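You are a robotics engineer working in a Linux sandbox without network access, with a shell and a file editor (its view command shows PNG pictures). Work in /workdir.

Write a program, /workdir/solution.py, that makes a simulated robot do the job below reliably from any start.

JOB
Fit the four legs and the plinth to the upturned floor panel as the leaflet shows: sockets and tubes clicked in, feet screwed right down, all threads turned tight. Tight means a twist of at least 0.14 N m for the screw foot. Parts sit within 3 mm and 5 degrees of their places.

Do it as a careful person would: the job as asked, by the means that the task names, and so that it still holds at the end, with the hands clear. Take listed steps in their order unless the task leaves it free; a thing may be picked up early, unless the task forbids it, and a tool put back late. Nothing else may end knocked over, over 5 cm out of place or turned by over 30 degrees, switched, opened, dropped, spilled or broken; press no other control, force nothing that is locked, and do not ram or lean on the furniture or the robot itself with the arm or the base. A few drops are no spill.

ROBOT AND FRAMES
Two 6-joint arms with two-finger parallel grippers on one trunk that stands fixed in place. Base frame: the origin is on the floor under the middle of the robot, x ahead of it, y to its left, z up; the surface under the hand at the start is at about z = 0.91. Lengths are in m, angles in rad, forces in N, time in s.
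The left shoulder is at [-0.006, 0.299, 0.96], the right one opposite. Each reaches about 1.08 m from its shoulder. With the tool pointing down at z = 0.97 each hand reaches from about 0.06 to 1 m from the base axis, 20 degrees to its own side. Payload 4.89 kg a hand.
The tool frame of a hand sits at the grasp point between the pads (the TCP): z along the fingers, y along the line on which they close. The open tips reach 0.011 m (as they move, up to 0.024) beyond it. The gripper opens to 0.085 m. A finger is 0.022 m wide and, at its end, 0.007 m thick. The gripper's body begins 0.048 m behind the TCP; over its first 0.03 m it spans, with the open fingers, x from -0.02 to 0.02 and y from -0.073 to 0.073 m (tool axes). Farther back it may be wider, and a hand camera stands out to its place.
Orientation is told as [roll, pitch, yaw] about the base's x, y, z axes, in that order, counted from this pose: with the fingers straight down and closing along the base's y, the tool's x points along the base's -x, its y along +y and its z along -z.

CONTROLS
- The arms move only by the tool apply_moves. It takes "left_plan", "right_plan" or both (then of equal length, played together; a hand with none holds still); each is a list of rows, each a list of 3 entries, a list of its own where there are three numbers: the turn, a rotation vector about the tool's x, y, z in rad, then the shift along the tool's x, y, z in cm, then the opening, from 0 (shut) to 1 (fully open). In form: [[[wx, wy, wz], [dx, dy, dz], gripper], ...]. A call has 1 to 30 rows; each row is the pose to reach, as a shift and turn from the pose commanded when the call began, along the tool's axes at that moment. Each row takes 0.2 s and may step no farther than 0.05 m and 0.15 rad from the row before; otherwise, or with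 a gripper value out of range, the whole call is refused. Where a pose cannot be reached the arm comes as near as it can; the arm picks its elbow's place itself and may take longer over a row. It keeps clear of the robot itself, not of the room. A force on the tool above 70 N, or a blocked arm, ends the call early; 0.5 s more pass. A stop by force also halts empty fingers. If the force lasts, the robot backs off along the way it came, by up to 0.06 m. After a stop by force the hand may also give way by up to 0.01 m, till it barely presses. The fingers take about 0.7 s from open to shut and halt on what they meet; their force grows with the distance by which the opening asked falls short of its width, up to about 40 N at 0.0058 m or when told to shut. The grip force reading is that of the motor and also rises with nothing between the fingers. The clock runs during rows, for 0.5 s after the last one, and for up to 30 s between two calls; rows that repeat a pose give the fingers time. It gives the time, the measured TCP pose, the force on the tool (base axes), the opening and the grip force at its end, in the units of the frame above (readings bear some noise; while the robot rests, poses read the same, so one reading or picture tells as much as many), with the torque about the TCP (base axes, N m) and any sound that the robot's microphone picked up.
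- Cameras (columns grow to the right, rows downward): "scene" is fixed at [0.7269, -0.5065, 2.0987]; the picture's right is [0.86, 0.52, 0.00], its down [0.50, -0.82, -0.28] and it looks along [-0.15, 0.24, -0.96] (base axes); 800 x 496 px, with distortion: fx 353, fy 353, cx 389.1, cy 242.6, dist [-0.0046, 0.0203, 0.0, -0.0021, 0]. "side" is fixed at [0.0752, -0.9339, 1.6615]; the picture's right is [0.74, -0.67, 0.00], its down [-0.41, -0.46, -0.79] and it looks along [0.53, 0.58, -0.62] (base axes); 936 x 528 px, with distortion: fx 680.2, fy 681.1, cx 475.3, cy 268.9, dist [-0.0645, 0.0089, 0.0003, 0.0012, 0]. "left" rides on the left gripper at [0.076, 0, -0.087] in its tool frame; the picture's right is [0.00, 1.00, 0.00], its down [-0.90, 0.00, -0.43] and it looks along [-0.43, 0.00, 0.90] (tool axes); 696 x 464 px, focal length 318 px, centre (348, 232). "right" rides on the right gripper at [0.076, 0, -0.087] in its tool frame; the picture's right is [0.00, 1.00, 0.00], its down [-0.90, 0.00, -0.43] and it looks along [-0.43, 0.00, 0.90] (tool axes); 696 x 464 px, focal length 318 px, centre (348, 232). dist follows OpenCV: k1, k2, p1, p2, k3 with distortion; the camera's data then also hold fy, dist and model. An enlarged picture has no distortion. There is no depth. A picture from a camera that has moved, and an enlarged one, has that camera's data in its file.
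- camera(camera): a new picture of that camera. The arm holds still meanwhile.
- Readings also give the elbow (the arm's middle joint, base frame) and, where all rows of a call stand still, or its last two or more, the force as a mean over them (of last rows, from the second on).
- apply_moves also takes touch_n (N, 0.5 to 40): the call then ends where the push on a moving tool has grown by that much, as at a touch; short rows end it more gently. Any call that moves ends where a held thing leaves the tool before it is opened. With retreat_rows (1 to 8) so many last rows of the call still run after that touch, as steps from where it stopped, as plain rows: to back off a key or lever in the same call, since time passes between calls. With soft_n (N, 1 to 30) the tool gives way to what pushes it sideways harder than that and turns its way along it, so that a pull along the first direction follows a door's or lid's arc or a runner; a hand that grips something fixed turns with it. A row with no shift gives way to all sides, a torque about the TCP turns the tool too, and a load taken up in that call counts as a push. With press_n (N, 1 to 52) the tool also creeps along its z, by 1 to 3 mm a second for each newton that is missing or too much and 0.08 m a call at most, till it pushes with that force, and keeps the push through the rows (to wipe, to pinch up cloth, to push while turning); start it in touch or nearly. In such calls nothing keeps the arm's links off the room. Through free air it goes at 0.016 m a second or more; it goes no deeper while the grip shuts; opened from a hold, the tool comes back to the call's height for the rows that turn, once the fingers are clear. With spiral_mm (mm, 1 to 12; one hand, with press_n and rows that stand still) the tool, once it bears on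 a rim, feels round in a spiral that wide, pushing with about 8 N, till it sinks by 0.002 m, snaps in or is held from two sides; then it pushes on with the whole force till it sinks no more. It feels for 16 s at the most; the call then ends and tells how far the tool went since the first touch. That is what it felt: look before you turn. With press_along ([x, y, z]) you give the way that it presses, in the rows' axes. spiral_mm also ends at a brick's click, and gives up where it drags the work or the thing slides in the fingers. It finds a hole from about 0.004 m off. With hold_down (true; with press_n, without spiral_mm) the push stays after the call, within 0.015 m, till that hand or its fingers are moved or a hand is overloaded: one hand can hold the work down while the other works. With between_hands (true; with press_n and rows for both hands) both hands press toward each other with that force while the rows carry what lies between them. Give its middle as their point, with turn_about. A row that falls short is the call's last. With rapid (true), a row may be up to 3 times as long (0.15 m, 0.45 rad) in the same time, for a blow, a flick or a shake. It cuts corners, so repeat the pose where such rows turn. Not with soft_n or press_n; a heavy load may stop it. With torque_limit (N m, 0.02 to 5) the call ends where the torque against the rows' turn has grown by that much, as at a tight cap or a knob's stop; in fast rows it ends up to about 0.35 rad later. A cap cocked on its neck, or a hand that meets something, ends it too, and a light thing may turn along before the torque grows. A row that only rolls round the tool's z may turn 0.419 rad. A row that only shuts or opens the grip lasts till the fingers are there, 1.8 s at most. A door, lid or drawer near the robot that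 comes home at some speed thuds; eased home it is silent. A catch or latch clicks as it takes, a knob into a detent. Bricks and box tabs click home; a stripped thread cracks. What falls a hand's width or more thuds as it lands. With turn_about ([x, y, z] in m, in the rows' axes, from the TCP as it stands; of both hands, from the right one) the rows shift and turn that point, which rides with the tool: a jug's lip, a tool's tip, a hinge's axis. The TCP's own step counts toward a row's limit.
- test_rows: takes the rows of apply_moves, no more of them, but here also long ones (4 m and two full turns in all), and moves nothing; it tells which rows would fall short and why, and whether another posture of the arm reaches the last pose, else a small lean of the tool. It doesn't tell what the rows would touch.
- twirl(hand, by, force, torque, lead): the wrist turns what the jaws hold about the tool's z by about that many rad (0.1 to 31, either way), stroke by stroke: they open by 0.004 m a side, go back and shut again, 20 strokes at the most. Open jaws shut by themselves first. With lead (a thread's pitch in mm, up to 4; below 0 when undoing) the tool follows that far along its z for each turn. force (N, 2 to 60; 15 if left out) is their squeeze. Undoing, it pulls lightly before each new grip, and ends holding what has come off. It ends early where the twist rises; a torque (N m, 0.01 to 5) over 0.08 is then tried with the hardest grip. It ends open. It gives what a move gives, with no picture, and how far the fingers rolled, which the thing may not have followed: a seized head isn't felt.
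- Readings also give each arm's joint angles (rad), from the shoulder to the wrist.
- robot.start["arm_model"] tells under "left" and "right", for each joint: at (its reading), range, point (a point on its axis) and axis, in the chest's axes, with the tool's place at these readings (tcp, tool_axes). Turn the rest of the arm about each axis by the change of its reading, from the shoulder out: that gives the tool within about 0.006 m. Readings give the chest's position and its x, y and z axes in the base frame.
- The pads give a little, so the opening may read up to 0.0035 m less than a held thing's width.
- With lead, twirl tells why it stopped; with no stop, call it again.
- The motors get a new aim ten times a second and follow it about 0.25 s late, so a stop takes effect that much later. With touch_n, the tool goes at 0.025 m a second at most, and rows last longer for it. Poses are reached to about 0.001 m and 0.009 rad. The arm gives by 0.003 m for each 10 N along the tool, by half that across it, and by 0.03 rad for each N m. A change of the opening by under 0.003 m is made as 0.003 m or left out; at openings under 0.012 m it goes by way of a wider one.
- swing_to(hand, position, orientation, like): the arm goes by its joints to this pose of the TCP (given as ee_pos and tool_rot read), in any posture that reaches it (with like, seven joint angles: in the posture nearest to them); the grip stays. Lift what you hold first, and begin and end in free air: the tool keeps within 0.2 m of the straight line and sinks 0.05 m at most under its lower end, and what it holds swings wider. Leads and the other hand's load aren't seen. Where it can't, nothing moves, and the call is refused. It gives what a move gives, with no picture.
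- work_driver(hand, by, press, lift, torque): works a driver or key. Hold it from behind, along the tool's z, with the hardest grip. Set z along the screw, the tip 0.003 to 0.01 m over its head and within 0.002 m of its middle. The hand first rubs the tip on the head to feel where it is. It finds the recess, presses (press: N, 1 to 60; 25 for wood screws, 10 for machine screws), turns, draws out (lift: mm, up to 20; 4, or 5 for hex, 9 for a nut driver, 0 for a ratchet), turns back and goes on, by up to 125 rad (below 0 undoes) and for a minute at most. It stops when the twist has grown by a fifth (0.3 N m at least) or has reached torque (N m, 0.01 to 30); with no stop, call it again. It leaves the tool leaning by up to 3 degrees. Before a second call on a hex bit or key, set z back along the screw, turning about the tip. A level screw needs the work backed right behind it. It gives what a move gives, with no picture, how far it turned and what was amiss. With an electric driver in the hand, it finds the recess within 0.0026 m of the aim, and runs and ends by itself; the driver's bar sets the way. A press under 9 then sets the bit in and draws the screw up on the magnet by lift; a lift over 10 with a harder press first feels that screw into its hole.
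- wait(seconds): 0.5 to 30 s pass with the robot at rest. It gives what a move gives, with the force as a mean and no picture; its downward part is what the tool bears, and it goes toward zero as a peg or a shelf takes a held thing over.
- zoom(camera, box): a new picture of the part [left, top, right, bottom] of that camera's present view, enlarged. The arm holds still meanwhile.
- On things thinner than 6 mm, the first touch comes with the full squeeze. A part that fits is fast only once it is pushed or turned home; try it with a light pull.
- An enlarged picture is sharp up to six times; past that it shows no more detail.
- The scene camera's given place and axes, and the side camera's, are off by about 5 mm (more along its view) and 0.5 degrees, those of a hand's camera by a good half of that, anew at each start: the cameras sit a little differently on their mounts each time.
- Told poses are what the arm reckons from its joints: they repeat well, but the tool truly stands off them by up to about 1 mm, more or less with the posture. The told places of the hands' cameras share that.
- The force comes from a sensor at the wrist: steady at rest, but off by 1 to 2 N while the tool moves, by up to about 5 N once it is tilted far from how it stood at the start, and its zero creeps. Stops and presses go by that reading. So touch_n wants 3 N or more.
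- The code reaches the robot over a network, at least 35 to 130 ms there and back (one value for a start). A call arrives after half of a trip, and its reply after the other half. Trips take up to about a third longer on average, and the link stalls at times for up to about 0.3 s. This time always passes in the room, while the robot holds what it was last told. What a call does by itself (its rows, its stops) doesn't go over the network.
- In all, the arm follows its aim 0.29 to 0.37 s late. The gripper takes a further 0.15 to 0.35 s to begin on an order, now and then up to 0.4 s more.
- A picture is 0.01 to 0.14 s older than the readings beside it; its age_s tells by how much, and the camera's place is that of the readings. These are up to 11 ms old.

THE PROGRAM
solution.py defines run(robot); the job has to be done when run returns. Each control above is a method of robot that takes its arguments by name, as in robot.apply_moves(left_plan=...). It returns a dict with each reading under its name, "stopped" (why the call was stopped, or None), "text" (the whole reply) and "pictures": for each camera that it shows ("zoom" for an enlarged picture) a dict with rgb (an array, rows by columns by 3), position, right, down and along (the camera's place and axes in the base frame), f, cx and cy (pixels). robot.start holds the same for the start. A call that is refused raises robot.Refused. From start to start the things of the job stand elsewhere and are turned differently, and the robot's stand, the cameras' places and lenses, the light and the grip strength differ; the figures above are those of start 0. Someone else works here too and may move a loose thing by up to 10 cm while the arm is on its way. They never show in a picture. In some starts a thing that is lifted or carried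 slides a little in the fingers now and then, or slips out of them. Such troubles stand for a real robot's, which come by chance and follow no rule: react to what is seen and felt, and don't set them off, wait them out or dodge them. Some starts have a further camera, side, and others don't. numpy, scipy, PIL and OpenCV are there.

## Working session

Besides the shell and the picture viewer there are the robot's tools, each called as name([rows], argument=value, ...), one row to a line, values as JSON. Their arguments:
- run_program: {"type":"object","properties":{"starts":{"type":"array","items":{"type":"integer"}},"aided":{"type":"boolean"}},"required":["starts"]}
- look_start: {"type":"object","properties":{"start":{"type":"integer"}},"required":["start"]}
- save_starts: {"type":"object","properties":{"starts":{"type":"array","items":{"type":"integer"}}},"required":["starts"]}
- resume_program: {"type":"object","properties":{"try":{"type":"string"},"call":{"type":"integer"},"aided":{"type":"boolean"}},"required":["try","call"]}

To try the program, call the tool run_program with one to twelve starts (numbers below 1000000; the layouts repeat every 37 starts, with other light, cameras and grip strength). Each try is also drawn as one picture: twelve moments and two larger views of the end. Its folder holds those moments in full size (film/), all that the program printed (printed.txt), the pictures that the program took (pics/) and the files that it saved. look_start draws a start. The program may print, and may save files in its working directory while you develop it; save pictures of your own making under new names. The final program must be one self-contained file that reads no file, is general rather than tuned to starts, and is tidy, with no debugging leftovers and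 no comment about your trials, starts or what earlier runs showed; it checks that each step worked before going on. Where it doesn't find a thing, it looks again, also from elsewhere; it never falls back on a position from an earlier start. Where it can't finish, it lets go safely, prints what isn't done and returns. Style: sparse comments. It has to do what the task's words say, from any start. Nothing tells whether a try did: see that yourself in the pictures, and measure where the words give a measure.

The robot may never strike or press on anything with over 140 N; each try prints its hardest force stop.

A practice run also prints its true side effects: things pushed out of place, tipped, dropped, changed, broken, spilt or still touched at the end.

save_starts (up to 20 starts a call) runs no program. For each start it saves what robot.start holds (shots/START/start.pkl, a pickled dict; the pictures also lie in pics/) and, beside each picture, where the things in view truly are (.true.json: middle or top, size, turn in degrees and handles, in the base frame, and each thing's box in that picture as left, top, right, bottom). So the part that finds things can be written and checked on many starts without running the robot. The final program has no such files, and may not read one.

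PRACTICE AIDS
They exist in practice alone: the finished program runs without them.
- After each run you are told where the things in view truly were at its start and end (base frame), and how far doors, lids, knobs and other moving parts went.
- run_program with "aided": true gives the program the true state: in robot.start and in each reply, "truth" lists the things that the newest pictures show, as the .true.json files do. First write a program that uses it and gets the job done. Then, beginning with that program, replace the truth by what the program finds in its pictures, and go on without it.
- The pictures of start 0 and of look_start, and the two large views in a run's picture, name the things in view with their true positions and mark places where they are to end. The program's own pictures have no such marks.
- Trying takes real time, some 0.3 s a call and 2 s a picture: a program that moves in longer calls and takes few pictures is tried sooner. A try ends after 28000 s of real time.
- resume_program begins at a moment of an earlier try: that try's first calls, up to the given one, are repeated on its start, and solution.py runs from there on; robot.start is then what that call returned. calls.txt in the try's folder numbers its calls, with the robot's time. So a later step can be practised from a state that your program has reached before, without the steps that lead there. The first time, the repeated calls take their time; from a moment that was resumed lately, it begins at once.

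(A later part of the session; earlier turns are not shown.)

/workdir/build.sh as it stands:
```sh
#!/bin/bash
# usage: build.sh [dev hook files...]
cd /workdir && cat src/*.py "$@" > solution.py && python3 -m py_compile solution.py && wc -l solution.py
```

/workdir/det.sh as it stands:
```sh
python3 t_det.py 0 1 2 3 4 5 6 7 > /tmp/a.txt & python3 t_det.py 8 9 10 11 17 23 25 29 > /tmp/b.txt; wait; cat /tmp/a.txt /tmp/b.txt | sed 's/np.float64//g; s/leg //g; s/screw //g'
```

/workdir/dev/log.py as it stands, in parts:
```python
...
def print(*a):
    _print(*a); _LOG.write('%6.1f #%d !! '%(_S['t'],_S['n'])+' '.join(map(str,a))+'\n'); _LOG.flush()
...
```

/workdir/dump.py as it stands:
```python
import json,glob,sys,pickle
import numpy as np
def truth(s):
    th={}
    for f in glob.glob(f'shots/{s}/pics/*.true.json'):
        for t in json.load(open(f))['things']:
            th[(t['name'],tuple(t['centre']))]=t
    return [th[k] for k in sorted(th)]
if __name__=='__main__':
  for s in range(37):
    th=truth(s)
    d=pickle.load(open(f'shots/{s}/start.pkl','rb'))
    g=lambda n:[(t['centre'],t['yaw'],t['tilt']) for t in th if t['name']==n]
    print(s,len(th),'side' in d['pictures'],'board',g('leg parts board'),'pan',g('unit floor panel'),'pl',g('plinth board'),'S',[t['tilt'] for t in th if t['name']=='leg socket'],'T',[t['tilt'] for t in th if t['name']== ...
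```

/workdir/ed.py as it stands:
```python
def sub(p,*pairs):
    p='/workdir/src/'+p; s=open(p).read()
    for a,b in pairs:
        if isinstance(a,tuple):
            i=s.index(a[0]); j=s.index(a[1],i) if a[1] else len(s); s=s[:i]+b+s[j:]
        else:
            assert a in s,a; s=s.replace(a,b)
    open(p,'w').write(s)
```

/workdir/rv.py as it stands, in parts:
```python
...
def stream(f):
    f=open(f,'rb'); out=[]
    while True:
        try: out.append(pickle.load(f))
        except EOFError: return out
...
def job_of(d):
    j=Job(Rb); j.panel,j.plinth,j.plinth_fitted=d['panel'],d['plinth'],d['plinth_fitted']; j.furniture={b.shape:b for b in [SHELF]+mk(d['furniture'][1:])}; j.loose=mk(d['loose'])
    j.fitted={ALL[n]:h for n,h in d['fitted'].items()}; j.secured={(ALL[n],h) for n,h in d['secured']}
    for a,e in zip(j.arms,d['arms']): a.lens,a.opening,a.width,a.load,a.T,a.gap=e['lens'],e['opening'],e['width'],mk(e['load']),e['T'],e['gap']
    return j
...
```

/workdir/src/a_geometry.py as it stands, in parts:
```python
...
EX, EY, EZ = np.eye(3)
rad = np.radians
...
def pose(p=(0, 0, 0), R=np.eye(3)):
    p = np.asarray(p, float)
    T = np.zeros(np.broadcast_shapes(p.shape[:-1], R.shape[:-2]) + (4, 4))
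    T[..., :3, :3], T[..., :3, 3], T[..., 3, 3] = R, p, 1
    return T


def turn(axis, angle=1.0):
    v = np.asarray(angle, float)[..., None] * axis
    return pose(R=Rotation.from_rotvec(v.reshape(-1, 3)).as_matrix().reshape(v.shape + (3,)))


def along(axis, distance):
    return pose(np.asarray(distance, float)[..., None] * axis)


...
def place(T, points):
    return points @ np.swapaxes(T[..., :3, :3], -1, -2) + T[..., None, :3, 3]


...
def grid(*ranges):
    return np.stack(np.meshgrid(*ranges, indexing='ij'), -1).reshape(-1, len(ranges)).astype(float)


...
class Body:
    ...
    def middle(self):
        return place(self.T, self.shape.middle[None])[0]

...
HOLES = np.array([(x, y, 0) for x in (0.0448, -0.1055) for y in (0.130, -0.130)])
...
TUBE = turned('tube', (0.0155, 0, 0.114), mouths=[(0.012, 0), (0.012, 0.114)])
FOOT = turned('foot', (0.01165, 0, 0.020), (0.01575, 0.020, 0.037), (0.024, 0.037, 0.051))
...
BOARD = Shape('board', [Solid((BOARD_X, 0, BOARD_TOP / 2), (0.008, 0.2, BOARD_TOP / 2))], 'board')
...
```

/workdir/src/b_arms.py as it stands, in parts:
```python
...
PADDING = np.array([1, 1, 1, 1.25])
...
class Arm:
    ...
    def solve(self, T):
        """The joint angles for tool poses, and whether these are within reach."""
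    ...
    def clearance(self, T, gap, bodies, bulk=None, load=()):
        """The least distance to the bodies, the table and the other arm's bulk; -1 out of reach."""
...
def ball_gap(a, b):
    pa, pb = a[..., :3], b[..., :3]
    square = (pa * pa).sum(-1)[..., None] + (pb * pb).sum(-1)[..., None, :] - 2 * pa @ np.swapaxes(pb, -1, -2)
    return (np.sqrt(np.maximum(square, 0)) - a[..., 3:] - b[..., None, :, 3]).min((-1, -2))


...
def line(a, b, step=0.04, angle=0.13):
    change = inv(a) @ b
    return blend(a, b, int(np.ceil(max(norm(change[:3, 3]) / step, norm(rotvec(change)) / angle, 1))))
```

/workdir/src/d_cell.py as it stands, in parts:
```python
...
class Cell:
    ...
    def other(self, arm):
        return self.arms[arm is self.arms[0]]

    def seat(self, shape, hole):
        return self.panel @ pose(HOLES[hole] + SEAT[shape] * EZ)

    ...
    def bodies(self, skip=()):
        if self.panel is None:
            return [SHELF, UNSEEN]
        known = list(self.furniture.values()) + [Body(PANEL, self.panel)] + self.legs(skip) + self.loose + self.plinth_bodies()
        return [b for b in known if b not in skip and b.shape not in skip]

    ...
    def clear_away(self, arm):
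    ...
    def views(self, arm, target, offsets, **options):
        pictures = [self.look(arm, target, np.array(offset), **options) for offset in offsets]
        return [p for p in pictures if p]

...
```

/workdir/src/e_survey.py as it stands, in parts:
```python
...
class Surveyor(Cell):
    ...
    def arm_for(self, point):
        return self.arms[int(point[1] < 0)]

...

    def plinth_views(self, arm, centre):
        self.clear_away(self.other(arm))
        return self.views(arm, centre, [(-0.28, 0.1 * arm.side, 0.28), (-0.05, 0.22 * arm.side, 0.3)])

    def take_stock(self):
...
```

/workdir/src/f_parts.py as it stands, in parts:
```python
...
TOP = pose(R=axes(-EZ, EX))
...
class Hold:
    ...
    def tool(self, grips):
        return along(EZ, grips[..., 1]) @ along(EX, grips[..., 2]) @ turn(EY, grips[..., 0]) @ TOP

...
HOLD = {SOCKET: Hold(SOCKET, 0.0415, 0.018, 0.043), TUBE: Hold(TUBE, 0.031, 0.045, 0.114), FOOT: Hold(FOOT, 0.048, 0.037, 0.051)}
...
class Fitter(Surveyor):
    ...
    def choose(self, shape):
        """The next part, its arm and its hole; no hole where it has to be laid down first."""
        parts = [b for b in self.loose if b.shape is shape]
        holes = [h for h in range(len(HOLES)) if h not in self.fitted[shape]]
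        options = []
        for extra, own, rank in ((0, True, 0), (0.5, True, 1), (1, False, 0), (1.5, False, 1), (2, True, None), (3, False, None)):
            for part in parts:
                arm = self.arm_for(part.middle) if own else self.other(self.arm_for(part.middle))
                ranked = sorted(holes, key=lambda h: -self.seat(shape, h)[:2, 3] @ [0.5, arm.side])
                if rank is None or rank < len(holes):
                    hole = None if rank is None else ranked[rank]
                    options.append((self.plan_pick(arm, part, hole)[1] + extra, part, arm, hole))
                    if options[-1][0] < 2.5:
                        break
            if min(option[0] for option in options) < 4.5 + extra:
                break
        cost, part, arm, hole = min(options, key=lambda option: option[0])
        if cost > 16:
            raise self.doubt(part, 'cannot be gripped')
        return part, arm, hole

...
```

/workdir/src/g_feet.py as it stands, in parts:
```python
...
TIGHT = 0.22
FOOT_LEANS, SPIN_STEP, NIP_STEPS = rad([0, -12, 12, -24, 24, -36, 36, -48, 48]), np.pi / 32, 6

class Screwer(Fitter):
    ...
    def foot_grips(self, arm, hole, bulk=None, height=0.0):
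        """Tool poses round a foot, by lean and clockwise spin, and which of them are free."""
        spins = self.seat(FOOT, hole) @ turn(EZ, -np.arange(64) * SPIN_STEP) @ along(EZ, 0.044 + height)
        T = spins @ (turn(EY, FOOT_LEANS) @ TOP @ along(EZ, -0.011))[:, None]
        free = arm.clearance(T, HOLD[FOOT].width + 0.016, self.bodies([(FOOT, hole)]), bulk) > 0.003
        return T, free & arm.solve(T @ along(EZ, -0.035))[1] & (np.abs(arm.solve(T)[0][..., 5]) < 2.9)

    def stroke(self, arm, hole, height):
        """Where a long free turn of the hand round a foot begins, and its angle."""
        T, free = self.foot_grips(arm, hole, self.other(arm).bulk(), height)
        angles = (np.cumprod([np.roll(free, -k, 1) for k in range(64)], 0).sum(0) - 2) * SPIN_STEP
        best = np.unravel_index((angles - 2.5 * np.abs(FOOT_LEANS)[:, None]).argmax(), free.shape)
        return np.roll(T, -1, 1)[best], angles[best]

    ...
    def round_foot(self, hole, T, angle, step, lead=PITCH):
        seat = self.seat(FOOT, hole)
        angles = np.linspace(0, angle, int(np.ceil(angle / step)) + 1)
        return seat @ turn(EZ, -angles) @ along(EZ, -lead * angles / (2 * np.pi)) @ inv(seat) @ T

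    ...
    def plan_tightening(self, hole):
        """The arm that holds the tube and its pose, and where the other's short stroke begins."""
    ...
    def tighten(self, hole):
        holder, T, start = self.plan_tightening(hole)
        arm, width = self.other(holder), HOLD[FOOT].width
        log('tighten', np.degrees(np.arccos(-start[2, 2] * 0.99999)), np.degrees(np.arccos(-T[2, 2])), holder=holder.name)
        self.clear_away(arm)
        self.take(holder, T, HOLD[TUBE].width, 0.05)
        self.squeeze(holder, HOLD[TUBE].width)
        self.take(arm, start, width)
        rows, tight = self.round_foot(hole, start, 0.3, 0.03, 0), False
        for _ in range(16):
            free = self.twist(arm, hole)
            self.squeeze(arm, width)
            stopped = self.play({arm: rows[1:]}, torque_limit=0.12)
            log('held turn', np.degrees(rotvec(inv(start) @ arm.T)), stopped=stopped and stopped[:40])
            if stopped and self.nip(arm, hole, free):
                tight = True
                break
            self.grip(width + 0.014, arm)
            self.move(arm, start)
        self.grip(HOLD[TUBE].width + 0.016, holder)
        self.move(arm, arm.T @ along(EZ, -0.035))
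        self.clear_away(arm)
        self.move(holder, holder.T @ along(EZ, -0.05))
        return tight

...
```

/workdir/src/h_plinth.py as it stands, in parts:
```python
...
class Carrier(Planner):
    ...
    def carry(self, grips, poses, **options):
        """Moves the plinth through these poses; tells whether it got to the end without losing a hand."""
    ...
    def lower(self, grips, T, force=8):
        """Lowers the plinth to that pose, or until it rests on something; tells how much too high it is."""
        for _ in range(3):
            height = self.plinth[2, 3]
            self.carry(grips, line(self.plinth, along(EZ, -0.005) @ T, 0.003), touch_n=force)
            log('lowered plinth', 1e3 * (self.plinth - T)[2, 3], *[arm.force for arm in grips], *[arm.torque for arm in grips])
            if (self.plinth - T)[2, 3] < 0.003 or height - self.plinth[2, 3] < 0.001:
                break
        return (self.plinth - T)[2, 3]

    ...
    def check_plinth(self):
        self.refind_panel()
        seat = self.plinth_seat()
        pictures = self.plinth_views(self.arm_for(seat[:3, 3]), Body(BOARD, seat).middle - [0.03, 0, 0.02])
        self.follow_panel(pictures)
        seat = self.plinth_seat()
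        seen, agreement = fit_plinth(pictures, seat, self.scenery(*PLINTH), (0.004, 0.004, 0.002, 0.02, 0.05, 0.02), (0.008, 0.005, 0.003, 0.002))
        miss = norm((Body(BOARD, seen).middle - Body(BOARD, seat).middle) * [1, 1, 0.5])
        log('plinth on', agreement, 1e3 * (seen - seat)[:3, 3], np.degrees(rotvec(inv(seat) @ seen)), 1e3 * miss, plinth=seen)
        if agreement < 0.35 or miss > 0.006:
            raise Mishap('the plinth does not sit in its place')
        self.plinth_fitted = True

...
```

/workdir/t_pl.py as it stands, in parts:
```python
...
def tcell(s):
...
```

```bash
cd /workdir && sed -n 20,60p rv.py; cat t_tight.py; cat > t_x.py <<'E'
from rv import *
d=[s for s in stream('runs/030_start102/states.pkl') if s['n']>=471][0]
j=job_of(d)
print(j.fitted, j.secured and [(s.name,h) for s,h in j.secured if s is FOOT],[(b.shape.name,b.middle.round(2)) for b in j.bodies() if b.shape.name not in('socket','tube')])
hole=[h for h in j.fitted[FOOT] if (FOOT,h) not in j.secured][0]
hold=HOLD[TUBE]
grips = grid(rad([-90, -80, -70, -60, 60, 70, 80, 90]), [0.072, 0.089, 0.097], [0], np.arange(36) * np.pi / 18, [0], [0])
T = j.seat(TUBE, hole) @ turn(EZ, grips[:, 3]) @ hold.tool(grips) @ along(EZ, -0.011)
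for holder in j.arms:
    arm=j.other(holder)
    strokes, free = j.foot_grips(arm, hole)
    room = np.min([j.room(holder, T @ along(EZ, -back), hold.width + spare, [(TUBE, hole)]) for back, spare in ((0, 0), (0, 0.016), (0.025, 0.016), (0.05, 0.016))], 0)
    print(holder.name,'holds',(room>.003).sum(),'other strokes',free.sum(1))
    for i in np.flatnonzero(room>.003)[:400:6]: print('   ',np.degrees(grips[i,0]).round(),grips[i,1],np.degrees(np.arctan2(T[i,1,2],T[i,0,2])).round(),(1e3*room[i]).round())
E
python3 t_x.py
```

```text
    j=Job(Rb); j.panel,j.plinth,j.plinth_fitted=d['panel'],d['plinth'],d['plinth_fitted']; j.furniture={b.shape:b for b in [SHELF]+mk(d['furniture'][1:])}; j.loose=mk(d['loose'])
    j.fitted={ALL[n]:h for n,h in d['fitted'].items()}; j.secured={(ALL[n],h) for n,h in d['secured']}
    for a,e in zip(j.arms,d['arms']): a.lens,a.opening,a.width,a.load,a.T,a.gap=e['lens'],e['opening'],e['width'],mk(e['load']),e['T'],e['gap']
    return j
class Run:
    def __init__(s,name):
        s.dir=glob.glob('/workdir/runs/'+name+'*')[0] if not glob.glob('/workdir/runs/'+name) else '/workdir/runs/'+name
        s.pics={p['pic']:p for p in stream(s.dir+'/pics.pkl')}; s.states={d['n']:d for d in stream(s.dir+'/states.pkl')}
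    def pic(s,k,j=None):
        e=s.pics[k]; j0=job_of(e['state']); d=dict(e['data']); d['rgb']=cv2.imdecode(d['rgb'],1)
        a=[a for a in j0.arms if a.name==e['cam']]
        p=Picture(d,a[0],j0.other(a[0])) if a else Picture(d)
        return p
    def before(s,k): return job_of(s.pics[k]['state'])
    def after(s,k): return job_of(s.states.get(s.pics[k]['n'],s.pics[k]['state']))
if __name__=='__main__':
    r=Run(sys.argv[1]); ims=[]
    for k in map(int,sys.argv[2:]):
        p=r.pic(k); j=r.after(k)
        im=draw(p,[b for b in j.scenery() if b.shape.name not in('unseen','leaflet')]+([Body(BORES,j.panel)] if j.panel is not None else []),gamma=.6,scale=1.15)
        m=cv2.resize(p.fingers,im.shape[1::-1],interpolation=0); im[(m>0)&(cv2.erode(m,np.ones((3,3)))==0)]=(0,0,255)
        cv2.putText(im,str(k),(5,25),0,.9,(0,255,255),2); ims.append(im)
    mont(ims,2 if len(ims)<7 else 3,size=(800,533) if len(ims)<7 else (600,400))
from t_pl import *
import sys,time
for s in map(int,sys.argv[1:]):
    j,pa,pl=tcell(s); j.plinth_fitted=True; j.fitted[FOOT]={0,1,2,3}; j.loose=[]; out=[]; t=time.time()
    for h in range(4):
        tl=lambda T:round(np.degrees(np.arccos(-T[2,2]*.99999)))
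        try:
            holder,T,start=j.plan_tightening(h); r='%s%d,%d'%(holder.name[0],tl(T),tl(start))
        except Mishap: r='NONE'
        arm=j.arm_for(j.seat(FOOT,h)[:3,3]); st,an=j.stroke(arm,h,.009)
        r+='/%.1f,%d'%(an,tl(st))
        out.append(r)
    print(s,*out,round(time.time()-t),flush=True)
{<off.Shape object at 0x7fdabdb5b620>: {0, 1, 2, 3}, <off.Shape object at 0x7fdabd341310>: {0, 1, 2, 3}, <off.Shape object at 0x7fdabdb67d10>: {0, 1}} [('foot', 0)] [('shelf', array([0. , 0. , 0.8])), ('leaflet', array([ 1.09, -0.57,  1.04])), ('tray', array([ 0.79, -0.15,  0.93])), ('stand', array([ 1.01, -0.13,  0.93])), ('panel', array([ 0.79, -0.15,  0.93])), ('foot', array([ 0.84, -0.02,  1.06])), ('foot', array([ 0.84, -0.28,  1.06])), ('foot', array([ 0.91, -0.57,  0.93])), ('foot', array([1.  , 0.23, 0.93])), ('board', array([ 0.9 , -0.15,  1.01])), ('clip', array([ 0.86, -0.02,  1.01])), ('clip', array([ 0.86, -0.28,  1.01]))]
left holds 0 other strokes [59 35 40 31 36 30 35 29 34]
right holds 18 other strokes [0 0 0 0 0 0 0 1 5]
    -70.0 0.097 20.0 4.0
    -70.0 0.097 80.0 4.0
    70.0 0.097 30.0 4.0
```

```bash
cd /workdir && python3 rv.py 030_start66 89 90 2>&1 | tail -2
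```

```text
(no output)
```

View /workdir/pics/m.png

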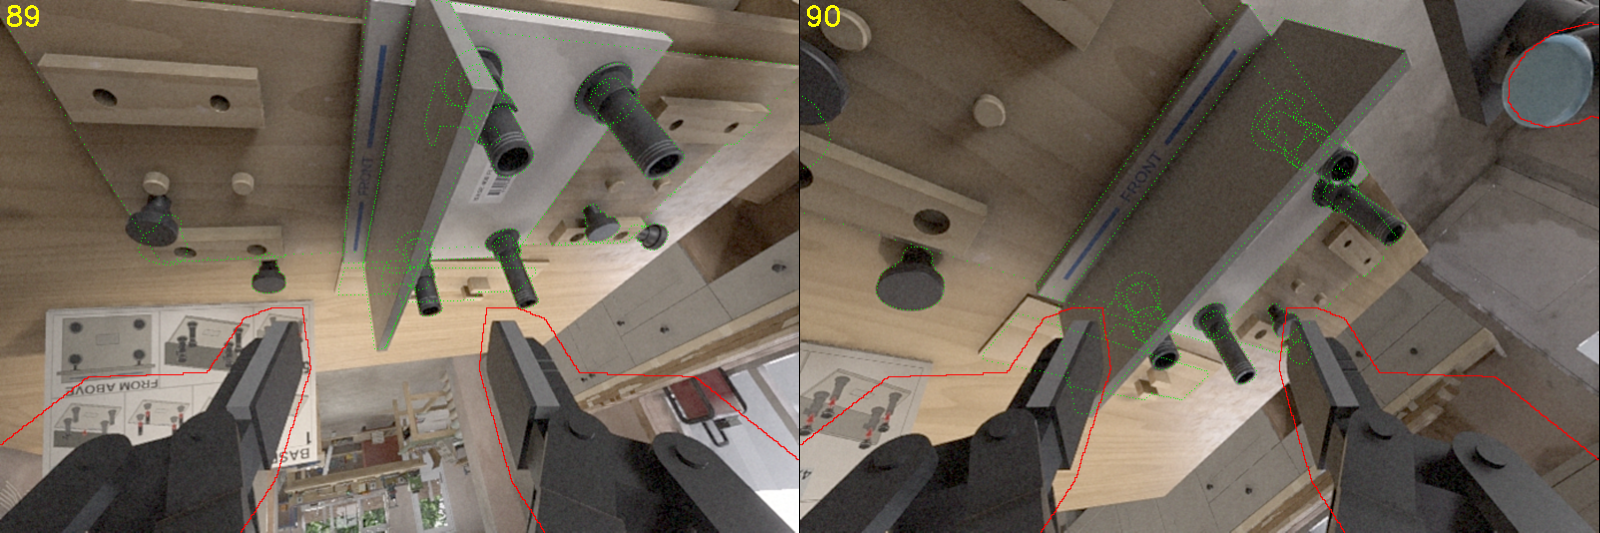

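```bash
cd /workdir && grep -h "held turn\|twist\|tighten" runs/030_start*/log.txt | awk '{print $4}' | sort | uniq -c; grep -h "held turn\|twist\|tighten\|nip" runs/030_start99/log.txt | cut -c1-110 | head -30
python3 - <<'E'
from ed import sub
sub('g_feet.py',("rad([0, -12, 12, -24, 24, -36, 36, -48, 48])","rad([0, -12, 12, -24, 24, -36, 36, -48, 48, -56, 56, -64, 64])"))
E
./build.sh dev/log.py; cat > t_tight.py <<'E'
from t_pl import *
import sys,time
dx,dy=map(float,sys.argv[1:3])
for s in map(int,sys.argv[3:]):
    j,pa,pl=tcell(s); j.panel=pose((dx,dy,0))@j.panel; j.plinth_fitted=True; j.fitted[FOOT]={0,1,2,3}; j.loose=[]; out=[]; t=time.time()
    for h in range(4):
        tl=lambda T:round(np.degrees(np.arccos(-T[2,2]*.99999)))
        try:
            holder,T,start=j.plan_tightening(h); r='%s%d,%d'%(holder.name[0],tl(T),tl(start))
        except Mishap: r='NONE'
        arm=j.arm_for(j.seat(FOOT,h)[:3,3]); st,an=j.stroke(arm,h,.009)
        r+='/%.1f,%d'%(an,tl(st))
        out.append(r)
    print(s,j.panel[:2,3].round(3),*out,round(time.time()-t),flush=True)
E
python3 - <<'E'
from dump import truth
print([(s,[t['centre'][:2] for t in truth(s) if t['name']=='unit floor panel'][0]) for s in range(37)])
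E
(python3 t_tight.py 0.003 0 28 & python3 t_tight.py 0.012 -0.01 28; wait)
```

```text
     26 held
     25 tighten
     26 twist
 812.4 #384 p101 tighten 24.0 70.0 holder=left
 829.6 #391 p101 held turn [-0.3, 0.01, 0.66] stopped=stopped in row 3 (right hand): the torqu
 830.6 #392 p101 nip 0.14
 831.5 #393 p101 nip 0.24
 832.5 #394 p101 nip 0.25
 833.9 #395 p101 twist 0.23
 959.2 #459 p112 tighten 0.26 90.0 holder=left
 978.8 #466 p112 held turn [-0.11, -0.0, 0.71] stopped=stopped in row 2 (right hand): the torqu
 979.7 #467 p112 nip 0.03
 980.6 #468 p112 nip 0.22
 981.6 #469 p112 nip 0.24
 982.5 #470 p112 nip 0.22
 983.5 #471 p112 nip 0.23
 984.4 #472 p112 nip 0.22
 985.4 #473 p112 nip 0.17
 986.3 #474 p112 nip 0.66
 987.7 #475 p112 twist 0.68
1147.9 #542 p123 tighten 24.0 70.0 holder=right
1167.1 #549 p123 held turn [-0.25, 0.06, 0.56] stopped=stopped in row 3 (left hand): the torque
1168.1 #550 p123 nip 0.07
1169.0 #551 p123 nip 0.26
1170.3 #552 p123 twist 0.25
1296.7 #616 p134 tighten 0.26 70.0 holder=left
1318.0 #624 p134 held turn [-0.29, -0.12, 0.5] stopped=stopped in row 2 (right hand): the torqu
1319.0 #625 p134 nip 0.14
1319.9 #626 p134 nip 0.24
1320.8 #627 p134 nip 0.24
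1321.8 #628 p134 nip 0.24
1322.7 #629 p134 nip 0.24
1323.7 #630 p134 nip 0.23
2122 solution.py
[(0, [0.574, -0.046]), (1, [0.639, 0.0]), (2, [0.739, -0.05]), (3, [0.642, -0.024]), (4, [0.585, -0.048]), (5, [0.642, -0.149]), (6, [0.639, 0.0]), (7, [0.589, -0.1]), (8, [0.639, 0.0]), (9, [0.639, -0.1]), (10, [0.689, 0.0]), (11, [0.794, -0.053]), (12, [0.589, -0.1]), (13, [0.691, -0.039]), (14, [0.639, -0.05]), (15, [0.733, -0.062]), (16, [0.639, -0.1]), (17, [0.734, -0.066]), (18, [0.58, -0.037]), (19, [0.639, -0.1]), (20, [0.73, -0.148]), (21, [0.686, -0.04]), (22, [0.639, -0.05]), (23, [0.739, -0.15]), (24, [0.639, 0.05]), (25, [0.677, -0.008]), (26, [0.789, -0.05]), (27, [0.582, -0.047]), (28, [0.789, -0.15]), (29, [0.63, 0.014]), (30, [0.683, -0.11]), (31, [0.637, 0.045]), (32, [0.58, -0.046]), (33, [0.677, -0.056]), (34, [0.739, -0.05]), (35, [0.689, -0.1]), (36, [0.635, -0.054])]
28 [ 0.801 -0.16 ] l70,24/2.0,24 NONE/5.6,0 l70,0/5.6,0 l70,0/5.6,0 1
28 [ 0.792 -0.15 ] l70,24/2.1,24 NONE/5.6,0 l70,0/5.6,0 l70,0/5.6,0 1
```

```bash
cd /workdir && cat > t_x.py <<'E'
from rv import *
d=[s for s in stream('runs/030_start102/states.pkl') if s['n']>=471][0]
j=job_of(d); hole=1
L,R=j.arms
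spins = j.seat(FOOT, hole) @ turn(EZ, -np.arange(64) * SPIN_STEP) @ along(EZ, 0.044)
for ln in (36,48,56,64,72,80,90):
  for sg in (1,-1):
    T = spins @ (turn(EY, rad(ln*sg)) @ TOP @ along(EZ, -0.011))
    az=np.degrees(np.arctan2(T[:,1,2],T[:,0,2])); o=np.argsort(az); o=o[(az[o]>-100)&(az[o]<10)]
    c=L.clearance(T, .064, j.bodies([(FOOT, hole)]))
    ok=L.solve(T @ along(EZ, -0.035))[1] & (np.abs(L.solve(T)[0][..., 5]) < 2.9)
    if ln==36 and sg==1: print('   ',' '.join('%4d'%a for a in az[o]))
    print('%3d'%(ln*sg),' '.join(('%3d'%(1e3*c[i]) if c[i]>-.5 else '  .')+(' ' if ok[i] else '*') for i in o))
hold=HOLD[TUBE]
print('holder left')
for ln in (50,60,70,80,90):
  for sg in (1,-1):
   for h in (.089,.097,.104):
    grips = grid(rad([ln*sg]), [h], [0], np.arange(64) * np.pi / 32, [0], [0])
    T = j.seat(TUBE, hole) @ turn(EZ, grips[:, 3]) @ hold.tool(grips) @ along(EZ, -0.011)
    az=np.degrees(np.arctan2(T[:,1,2],T[:,0,2])); o=np.argsort(az); o=o[(az[o]>-100)&(az[o]<10)]
    c = np.min([j.room(L, T @ along(EZ, -back), hold.width + spare, [(TUBE, hole)]) for back, spare in ((0, 0), (0, 0.016), (0.025, 0.016), (0.05, 0.016))], 0)
    if c.max()>-.004: print('%3d %.3f'%(ln*sg,h),' '.join(('%3d'%(1e3*c[i]) if c[i]>-.5 else '  .') for i in o))
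E
python3 t_x.py
```

```text
     -95  -90  -84  -78  -73  -67  -62  -56  -50  -45  -39  -33  -28  -22  -17  -11   -5    0    5
 36   .*   .*   .*   .*   .*   .*   .*   .*   .*   .*   .*   .*   .*   .*   .*   .*   .*   .*   .*
-36   .*   .*   .*   .*   .*   .*   .*   .*   .*   .*   .*   .*   .*   .*   .*   .*   .*   .*   .*
 48   .*   .*   .*   .*   .*   .    .   13   15   18   20   20    .    .    .    .*   .*   .*   .*
-48   .*   .*   .*   .*   .*   .    .   13   15*  18*   .*   .*   .*   .*   .    .*   .*   .*   .*
 56   .*   .*   .*   .   10   11   13   14   16   19   20   20   20    9   -1    .    .*   .*   .*
-56   .*   .*   .*   .   10   11   13   14   16*  19*   .*   .*   .*  20*  20*   .    .*   .*   .*
 64   .*   .*   .   -7  -16  -20  -17   -6   -4   -4   -6   -7   -7   -3   -5  -17    .    .*   .*
-64   .*   .*   .   -7  -16  -20  -17   -6*  -4*   .*   .*   .*   .*   .*   7*  20    .    .*   .*
 72   .*   .*   .  -19  -34  -44  -38  -42  -42  -43  -43  -45  -43  -32   -9  -14    .    .*   .*
-72   .*   .*   .  -19  -34  -44  -38* -42*   .*   .*   .*   .*   .*   .*  -9*   9*   .*   .*   .*
 80   .*   .*   .    .  -16  -31  -35  -49  -47  -58  -59  -61  -52  -28   -3   -8    .    .*   .*
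-80   .*   .*   .    .  -16* -31* -35*   .*   .*   .*   .*   .*   .*   .*   .*   .*   .*   .*   .*
 90   .*   .*   .*   .*   .  -31  -31  -34  -36  -47  -48  -48  -39  -21   -8    .    .*   .*   .*
-90   .*   .*   .*   .*   .*   .*   .*   .*   .*   .*   .*   .*   .*   .*   .*   .*   .*   .*   .*
holder left
 50 0.089   .   .   .   .   .   0   0   0   0   0   0   0   0   0  -6   .   .   .   .
 50 0.097   .   .   .   .   .   0   0   0   0   0   0   0   0   0  -6   .   .   .   .
 50 0.104   .   .   .   .   .   0   0   0   0   0   0   0   0   0   .   .   .   .   .
-50 0.089   .   .   .   .   .   0   0   0   0   0   .   .   .   0   0   .   .   .   .
-50 0.097   .   .   .   .   .   0   0   0   0   0   .   .   .   0   0   .   .   .   .
-50 0.104   .   .   .   .   .   0   0   0   0   0   .   .   .   0   .   .   .   .   .
-60 0.089   .   .   . -31 -41 -41 -30 -32 -33   .   .   .   . -30 -13   0   .   .   .
-60 0.097   .   .   . -25 -34 -36 -27 -24 -25   .   .   .   . -23  -9   1   .   .   .
-60 0.104   .   .   . -19 -27 -30 -24 -17 -18   .   .   .   . -17  -4   0   .   .   .
```

```bash
cd /workdir && cat > t_x.py <<'E'
from rv import *
d=[s for s in stream('runs/030_start102/states.pkl') if s['n']>=471][0]
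j=job_of(d); hole=1
L,R=j.arms
hold=HOLD[TUBE]
grips = grid(rad([-90, -80, -70, -60, 60, 70, 80, 90]), [0.072, 0.089, 0.097], [0], np.arange(36) * np.pi / 18, [0], [0])
T = j.seat(TUBE, hole) @ turn(EZ, grips[:, 3]) @ hold.tool(grips) @ along(EZ, -0.011)
strokes, free = j.foot_grips(L, hole)
print(free.sum(1))
balls = np.concatenate(L.balls(strokes[free], HOLD[FOOT].width + 0.016), 1)
balls = balls[:, balls[..., 3].max(0, initial=0) > 0.005] * PADDING
room = np.min([j.room(R, T @ along(EZ, -back), hold.width + spare, [(TUBE, hole)]) for back, spare in ((0, 0), (0, 0.016), (0.025, 0.016), (0.05, 0.016))], 0)
for i in np.flatnonzero(room>.003):
    gaps = ball_gap(balls, np.concatenate(R.balls(T[i], hold.width + 0.016))[None] * PADDING)
    g=np.full(free.shape,-1.); g[free]=gaps
    print(np.degrees(grips[i,0]).round(),grips[i,1],np.degrees(np.arctan2(T[i,1,2],T[i,0,2])).round(),(1e3*room[i]).round(),[(1e3*np.min([np.roll(g,-k,1) for k in range(n)],0).max()).round() for n in (6,4)])
E
python3 t_x.py | sed 's/np.float64//g'
```

```text
[ 0  0  0  0  0  0  0  1  5  4 10  1  0]
-70.0 0.097 20.0 4.0 [(-16.0), (-8.0)]
-70.0 0.097 30.0 4.0 [(-9.0), (-3.0)]
-70.0 0.097 40.0 4.0 [(-3.0), (3.0)]
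-70.0 0.097 50.0 4.0 [(3.0), (6.0)]
-70.0 0.097 60.0 4.0 [(5.0), (12.0)]
-70.0 0.097 70.0 4.0 [(11.0), (17.0)]
-70.0 0.097 80.0 4.0 [(17.0), (23.0)]
-70.0 0.097 -70.0 4.0 [(-115.0), (-80.0)]
-70.0 0.097 -30.0 4.0 [(-60.0), (-44.0)]
-70.0 0.097 -20.0 4.0 [(-46.0), (-33.0)]
70.0 0.097 -70.0 4.0 [(-115.0), (-80.0)]
70.0 0.097 -30.0 4.0 [(-60.0), (-27.0)]
70.0 0.097 30.0 4.0 [(-8.0), (-3.0)]
70.0 0.097 40.0 4.0 [(-3.0), (3.0)]
70.0 0.097 50.0 4.0 [(3.0), (6.0)]
70.0 0.097 60.0 4.0 [(5.0), (12.0)]
70.0 0.097 70.0 4.0 [(11.0), (17.0)]
70.0 0.097 80.0 4.0 [(17.0), (23.0)]
```

```bash
cd /workdir && python3 - <<'E'
from ed import sub
sub('g_feet.py',("-56, 56, -64, 64]), np.pi / 32, 6","-56, 56]), np.pi / 32, 4"),
 ("self.round_foot(hole, start, 0.3, 0.03, 0), False\n        for _ in range(16):","self.round_foot(hole, start, 0.15, 0.03, 0), False\n        for _ in range(24):"))
sub('h_plinth.py',
 ("""            self.carry(grips, line(self.plinth, along(EZ, -0.005) @ T, 0.003), touch_n=force)""",
  """            self.carry(grips, line(self.plinth, along(EZ, -0.005 if len(grips) == 1 else -0.0015) @ T, 0.003), touch_n=force)"""),
 ("""        pictures = self.plinth_views(self.arm_for(seat[:3, 3]), Body(BOARD, seat).middle - [0.03, 0, 0.02])
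""","""        centre = place(seat, BOARD.middle[None] - [0.03, 0, 0.02])[0]
        pictures = self.plinth_views(self.arm_for(centre - 0.1 * seat[:3, 0]), centre, seat)
"""))
sub('e_survey.py',
 ("""    def plinth_views(self, arm, centre):
        self.clear_away(self.other(arm))
        return self.views(arm, centre, [(-0.28, 0.1 * arm.side, 0.28), (-0.05, 0.22 * arm.side, 0.3)])
""","""    def plinth_views(self, arm, centre, facing=pose()):
        self.clear_away(self.other(arm))
        side = np.sign(facing[:3, 1] @ (arm.shoulder - centre))
        return self.views(arm, centre, [(-0.28, 0.1 * side, 0.28), (-0.05, 0.22 * side, 0.3)] @ facing[:3, :3].T)
"""))
E
./build.sh dev/log.py;  cat > t_x.py <<'E'
from rv import *
d=[s for s in stream('runs/030_start102/states.pkl') if s['n']>=471][0]
j=job_of(d); P=j.panel; j.fitted[FOOT]={0,1,2,3}
tl=lambda T:round(np.degrees(np.arccos(-T[2,2]*.99999)))
for dx,dy in ((0,0),(.01,0),(.01,-.01),(.02,-.02),(.03,0),(0,-.03)):
    j.panel=pose((dx,dy,0))@P; out=[]
    for h in range(4):
        try:
            holder,T,start=j.plan_tightening(h); out.append('%s%d,%d'%(holder.name[0],tl(T),tl(start)))
        except Mishap: out.append('NONE')
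    print(dx,dy,out)
E
python3 t_x.py; python3 t_tight.py 0.003 0 28 26 11 23 20 29 5 0
```

```text
2124 solution.py
0 0 ['l70,24', 'r70,48', 'l70,0', 'l70,0']
0.01 0 ['l70,24', 'NONE', 'l70,0', 'l70,0']
0.01 -0.01 ['l70,24', 'NONE', 'l70,0', 'l70,0']
0.02 -0.02 ['l70,24', 'NONE', 'l70,0', 'l70,0']
0.03 0 ['l70,36', 'NONE', 'l70,0', 'l70,0']
0 -0.03 ['l70,24', 'NONE', 'l70,0', 'l70,0']
28 [ 0.792 -0.15 ] l70,24/2.1,24 r70,48/5.6,0 l70,0/5.6,0 l70,0/5.6,0 1
26 [ 0.792 -0.05 ] l70,36/2.5,24 r70,48/2.9,12 l70,0/5.6,0 l70,0/5.6,0 1
11 [ 0.797 -0.053] l70,36/2.5,24 r70,48/2.7,12 l70,0/5.6,0 l70,0/5.6,0 1
23 [ 0.742 -0.15 ] l70,12/2.5,12 r70,48/5.6,0 l70,0/5.6,0 l70,0/5.6,0 1
20 [ 0.733 -0.148] l70,12/2.7,12 r70,48/5.6,0 l70,0/5.6,0 l70,0/5.6,0 1
29 [0.633 0.014] l70,0/5.6,0 l80,0/5.6,0 l60,24/5.6,0 l90,0/5.7,0 1
5 [ 0.645 -0.149] l70,0/5.6,0 r70,36/5.6,0 l70,0/5.6,0 l70,0/5.6,0 1
0 [ 0.577 -0.046] l70,0/5.6,0 r70,12/5.6,0 l90,0/5.6,0 l70,0/5.6,0 1
```

```bash
cd /workdir && cat > t_x.py <<'E'
from rv import *
d=[s for s in stream('runs/030_start102/states.pkl') if s['n']>=471][0]
j=job_of(d); hole=1; P=j.panel
L,R=j.arms
hold=HOLD[TUBE]
for dx,dy in ((.01,0),(.02,-.02)):
  j.panel=pose((dx,dy,0))@P
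  for fitted in ({0,1},{0,1,2,3}):
    j.fitted[FOOT]=fitted
    grips = grid(rad([-90, -80, -70, -60, 60, 70, 80, 90]), [0.072, 0.089, 0.097], [0], np.arange(36) * np.pi / 18, [0], [0])
    T = j.seat(TUBE, hole) @ turn(EZ, grips[:, 3]) @ hold.tool(grips) @ along(EZ, -0.011)
    strokes, free = j.foot_grips(L, hole)
    print(dx,dy,fitted,free.sum(1))
    balls = np.concatenate(L.balls(strokes[free], HOLD[FOOT].width + 0.016), 1)
    balls = balls[:, balls[..., 3].max(0, initial=0) > 0.005] * PADDING
    room = np.min([j.room(R, T @ along(EZ, -back), hold.width + spare, [(TUBE, hole)]) for back, spare in ((0, 0), (0, 0.016), (0.025, 0.016), (0.05, 0.016))], 0)
    o=[]
    for i in np.flatnonzero(room>.003):
        gaps = ball_gap(balls, np.concatenate(R.balls(T[i], hold.width + 0.016))[None] * PADDING)
        g=np.full(free.shape,-1.); g[free]=gaps
        o.append((int(np.degrees(grips[i,0]).round()),int(np.degrees(np.arctan2(T[i,1,2],T[i,0,2])).round()),int(1e3*np.min([np.roll(g,-k,1) for k in range(4)],0).max())))
    print([x for x in o if x[2]>-10])
E
python3 t_x.py | sed 's/np.float64//g'
```

```text
0.01 0 {0, 1} [0 0 0 0 0 0 0 0 0 3 9]
[(-70, 30, -4), (-70, 40, 0), (-70, 50, 3), (-70, 60, 8), (-70, 70, 14), (-70, 80, 19), (70, 30, -4), (70, 40, 0), (70, 50, 3), (70, 60, 8), (70, 70, 14), (70, 80, 19)]
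0.01 0 {0, 1, 2, 3} [0 0 0 0 0 0 0 0 0 0 1]
[]
0.02 -0.02 {0, 1} [0 0 0 0 0 0 0 0 0 0 0]Traceback (most recent call last):
  File "/workdir/t_x.py", line 19, in <module>
    gaps = ball_gap(balls, np.concatenate(R.balls(T[i], hold.width + 0.016))[None] * PADDING)
  File "/workdir/src/b_arms.py", line 147, in ball_gap
    return (np.sqrt(np.maximum(square, 0)) - a[..., 3:] - b[..., None, :, 3]).min((-1, -2))
           ~~~~~~~~~~~~~~~~~~~~~~~~~~~~~~~~~~~~~~~~~~~~~~~~~~~~~~~~~~~~~~~~~~~~~~^^^^^^^^^^
    return umr_minimum(a, axis, None, out, keepdims, initial, where)
ValueError: zero-size array to reduction operation minimum which has no identity
```

```bash
cd /workdir && python3 - <<'E'
from ed import sub
sub('f_parts.py',
 (("        parts = [b for b in self.loose if b.shape is shape]\n        holes = [h","        for extra, own, rank in"),
"""        holes = {h: self.seat(shape, h)[:2, 3] for h in range(len(HOLES)) if h not in self.fitted[shape]}
        ranked = {arm: sorted(holes, key=lambda h: -holes[h] @ [0.5, arm.side]) for arm in self.arms}
        parts = sorted((b for b in self.loose if b.shape is shape), key=lambda b: -holes[ranked[self.arm_for(b.middle)][0]][0])
        options = []
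"""),
 ("                ranked = sorted(holes, key=lambda h: -self.seat(shape, h)[:2, 3] @ [0.5, arm.side])\n",""),
 ("ranked[rank]","ranked[arm][rank]"))
E
sed -n '/def choose/,/return part, arm, hole/p' src/f_parts.py; ./build.sh dev/log.py; grep -n "listed\|inspect socket\|plan \|gripped\|!!" runs/030_start85/log.txt | cut -c1-210 | sed -n 1,45p
```

```text
    def choose(self, shape):
        """The next part, its arm and its hole; no hole where it has to be laid down first."""
        holes = {h: self.seat(shape, h)[:2, 3] for h in range(len(HOLES)) if h not in self.fitted[shape]}
        ranked = {arm: sorted(holes, key=lambda h: -holes[h] @ [0.5, arm.side]) for arm in self.arms}
        parts = sorted((b for b in self.loose if b.shape is shape), key=lambda b: -holes[ranked[self.arm_for(b.middle)][0]][0])
        options = []
        for extra, own, rank in ((0, True, 0), (0.5, True, 1), (1, False, 0), (1.5, False, 1), (2, True, None), (3, False, None)):
            for part in parts:
                arm = self.arm_for(part.middle) if own else self.other(self.arm_for(part.middle))
                if rank is None or rank < len(holes):
                    hole = None if rank is None else ranked[arm][rank]
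                    options.append((self.plan_pick(arm, part, hole)[1] + extra, part, arm, hole))
                    if options[-1][0] < 2.5:
                        break
            if min(option[0] for option in options) < 4.5 + extra:
                break
        cost, part, arm, hole = min(options, key=lambda option: option[0])
        if cost > 16:
            raise self.doubt(part, 'cannot be gripped')
        return part, arm, hole
2124 solution.py
2:  77.9 #48 p22 listed [0.79, 0.33, 0.94] found=[('socket', np.float64(1.75)), ('socket', np.float64(1.47)), ('tube', np.float64(1.87)), ('tube', np.float64(1.85)), ('foot', np.float64(1.74)), ('foot', np.floa
3:  77.9 #48 p22 listed [0.79, -0.43, 0.94] found=[('socket', np.float64(1.75)), ('socket', np.float64(1.75)), ('socket', np.float64(1.47)), ('socket', np.float64(1.46)), ('tube', np.float64(1.87)), ('tube', np
4: 109.5 #54 p24 inspect socket 0.81 [-0.37, 0.12, 1.55] ERR [-0.9, 1.5, 0.2] tilt 24.1/26
5: 109.5 #54 p24 plan 0.65 24.1 0.0 [42.0, 0.0, 16.0, 0.0]
7: 116.9 #58 p25 gripped 42.0
15: 156.6 #79 p29 inspect socket 0.82 [0.37, -0.85, -0.99] ERR [-0.9, 0.6, -0.5] tilt 24.4/25
16: 156.6 #79 p29 plan 0.64 24.4 0.0 [42.0, 0.0, 16.0, 0.0]
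18: 163.8 #83 p30 gripped 41.5
26: 209.4 #102 p34 inspect socket 0.86 [-0.85, -0.65, 0.75] ERR [-0.8, 0.9, -0.4] tilt 1.1/0
27: 209.4 #102 p34 plan 0.35 1.08 0.0 [42.0, 0.0, 16.0, 0.0]
29: 215.9 #106 p35 gripped 43.2
38: 259.7 #126 p39 inspect socket 0.7 [1.46, -1.26, -1.63] ERR [-2.1, -0.5, -3.2] tilt 163.4/0
39: 259.7 #126 p39 plan 1.98 30.3 137.6 [8.7, 5.3, 20.0, -0.0]
41: 269.7 #130 p40 gripped 57.5
43: 297.4 #148 p46 listed [0.74, -0.01, 0.97] found=[('tube', np.float64(1.87)), ('tube', np.float64(1.85)), ('tube', np.float64(1.67)), ('tube', np.float64(1.53)), ('foot', np.float64(1.81)), ('foot', np.float
44: 314.1 #157 p50 listed [0.79, 0.31, 0.94] found=[('tube', np.float64(1.88)), ('tube', np.float64(1.82)), ('tube', np.float64(1.67)), ('tube', np.float64(1.53)), ('foot', np.float64(1.81)), ('foot', np.float6
45: 333.9 #166 p54 listed [0.79, -0.41, 0.94] found=[('tube', np.float64(1.88)), ('tube', np.float64(1.82)), ('tube', np.float64(1.72)), ('tube', np.float64(1.48)), ('foot', np.float64(1.8)), ('foot', np.float6
46: 351.6 #175 p58 listed [0.79, -0.05, 0.94] found=[('socket', np.float64(0.94)), ('tube', np.float64(1.88)), ('tube', np.float64(1.82)), ('tube', np.float64(1.72)), ('tube', np.float64(1.48)), ('foot', np.flo
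47: 376.6 #180 p60 inspect socket 0.45 [2.65, -0.16, -0.71] ERR [-0.2, -0.2, 2.9] tilt 91.7/25
48: 376.6 #180 !! Trying again: a socket is no longer where it was.
52: 415.5 #197 p66 listed [0.81, 0.03, 0.96] found=[('socket', np.float64(0.99)), ('tube', np.float64(1.88)), ('tube', np.float64(1.72)), ('tube', np.float64(1.48)), ('tube', np.float64(1.17)), ('foot', np.floa
53: 434.4 #202 p68 inspect socket 0.57 [-0.8, 0.1, 7.7] ERR [-1.7, -0.3, 1.2] tilt 116.2/25
54: 434.4 #202 p68 plan 3.0 56.6 60.0 [39.0, 16.0, 16.0, 0.0]
56: 442.7 #206 p69 gripped 55.3
57: 442.7 #206 !! Trying again: a socket was not gripped.
59: 473.8 #222 p75 listed [0.81, 0.03, 0.96] found=[('socket', np.float64(1.1)), ('tube', np.float64(1.88)), ('tube', np.float64(1.72)), ('tube', np.float64(1.48)), ('tube', np.float64(1.15)), ('foot', np.float
60: 485.1 #226 p77 inspect socket 0.48 [2.0, 3.2, 1.4] ERR [0.1, 1.7, -0.6] tilt 55.7/26
61: 485.1 #226 p77 plan 1.32 35.9 -19.8 [43.1, -3.7, 20.0, -0.2]
63: 488.1 #228 !! Trying again: a socket is not where it was.
65: 522.9 #244 p84 listed [0.81, 0.04, 0.96] found=[('tube', np.float64(1.88)), ('tube', np.float64(1.72)), ('tube', np.float64(1.48)), ('tube', np.float64(1.21)), ('foot', np.float64(1.8)), ('foot', np.float64
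66: 535.1 #252 p88 listed [0.79, 0.31, 0.94] found=[('tube', np.float64(1.86)), ('tube', np.float64(1.82)), ('tube', np.float64(1.72)), ('tube', np.float64(1.48)), ('foot', np.float64(1.8)), ('foot', np.float64
67: 552.1 #261 p92 listed [0.79, -0.41, 0.94] found=[('tube', np.float64(1.86)), ('tube', np.float64(1.82)), ('tube', np.float64(1.7)), ('tube', np.float64(1.51)), ('foot', np.float64(1.83)), ('foot', np.float6
68: 571.3 #270 p96 listed [0.79, -0.05, 0.94] found=[('socket', np.float64(0.71)), ('tube', np.float64(1.86)), ('tube', np.float64(1.82)), ('tube', np.float64(1.7)), ('tube', np.float64(1.51)), ('foot', np.floa
69: 597.0 #275 p98 inspect socket 0.19 [-2.19, -0.06, 1.13] ERR [-101.1, 17.5, 36.0] tilt 55.8/0
70: 597.0 #275 !! Trying again: a socket is no longer where it was.
72: 631.4 #291 p104 listed [0.59, 0.09, 0.98] found=[('tube', np.float64(1.86)), ('tube', np.float64(1.82)), ('tube', np.float64(1.7)), ('tube', np.float64(1.51)), ('foot', np.float64(1.83)), ('foot', np.float6
73: 639.8 #299 p108 listed [0.79, 0.31, 0.94] found=[('tube', np.float64(1.87)), ('tube', np.float64(1.82)), ('tube', np.float64(1.7)), ('tube', np.float64(1.51)), ('foot', np.float64(1.83)), ('foot', np.float6
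74: 657.7 #308 p112 listed [0.79, -0.41, 0.94] found=[('tube', np.float64(1.87)), ('tube', np.float64(1.82)), ('tube', np.float64(1.71)), ('tube', np.float64(1.5)), ('foot', np.float64(1.82)), ('foot', np.float
75: 676.9 #317 p116 listed [0.79, -0.05, 0.94] found=[('socket', np.float64(1.08)), ('tube', np.float64(1.87)), ('tube', np.float64(1.82)), ('tube', np.float64(1.71)), ('tube', np.float64(1.5)), ('foot', np.flo
76: 707.4 #322 p118 inspect socket 0.48 [1.9, 5.7, 2.0] ERR [-0.1, 0.5, 5.5] tilt 123.6/26
77: 707.4 #322 p118 plan 1.55 17.4 106.2 [13.0, 4.8, 20.0, 0.2]
79: 715.9 #326 p119 gripped 57.3
81: 750.3 #344 p125 listed [0.74, -0.09, 0.97] found=[('socket', np.float64(1.82)), ('tube', np.float64(1.87)), ('tube', np.float64(1.82)), ('tube', np.float64(1.71)), ('tube', np.float64(1.6)), ('foot', np.flo
82: 760.1 #348 p127 inspect socket 0.74 [0.43, -0.13, -0.21] ERR [-0.4, 0.7, -0.3] tilt 4.0/0
83: 760.1 #348 p127 plan 0.4 4.0 0.0 [42.0, 0.0, 16.0, 0.0]
```

```bash
cd /workdir && python3 rv.py 030_start85 43 46 59 60 67 76 2>&1 | tail -2
```

```text
(no output)
```

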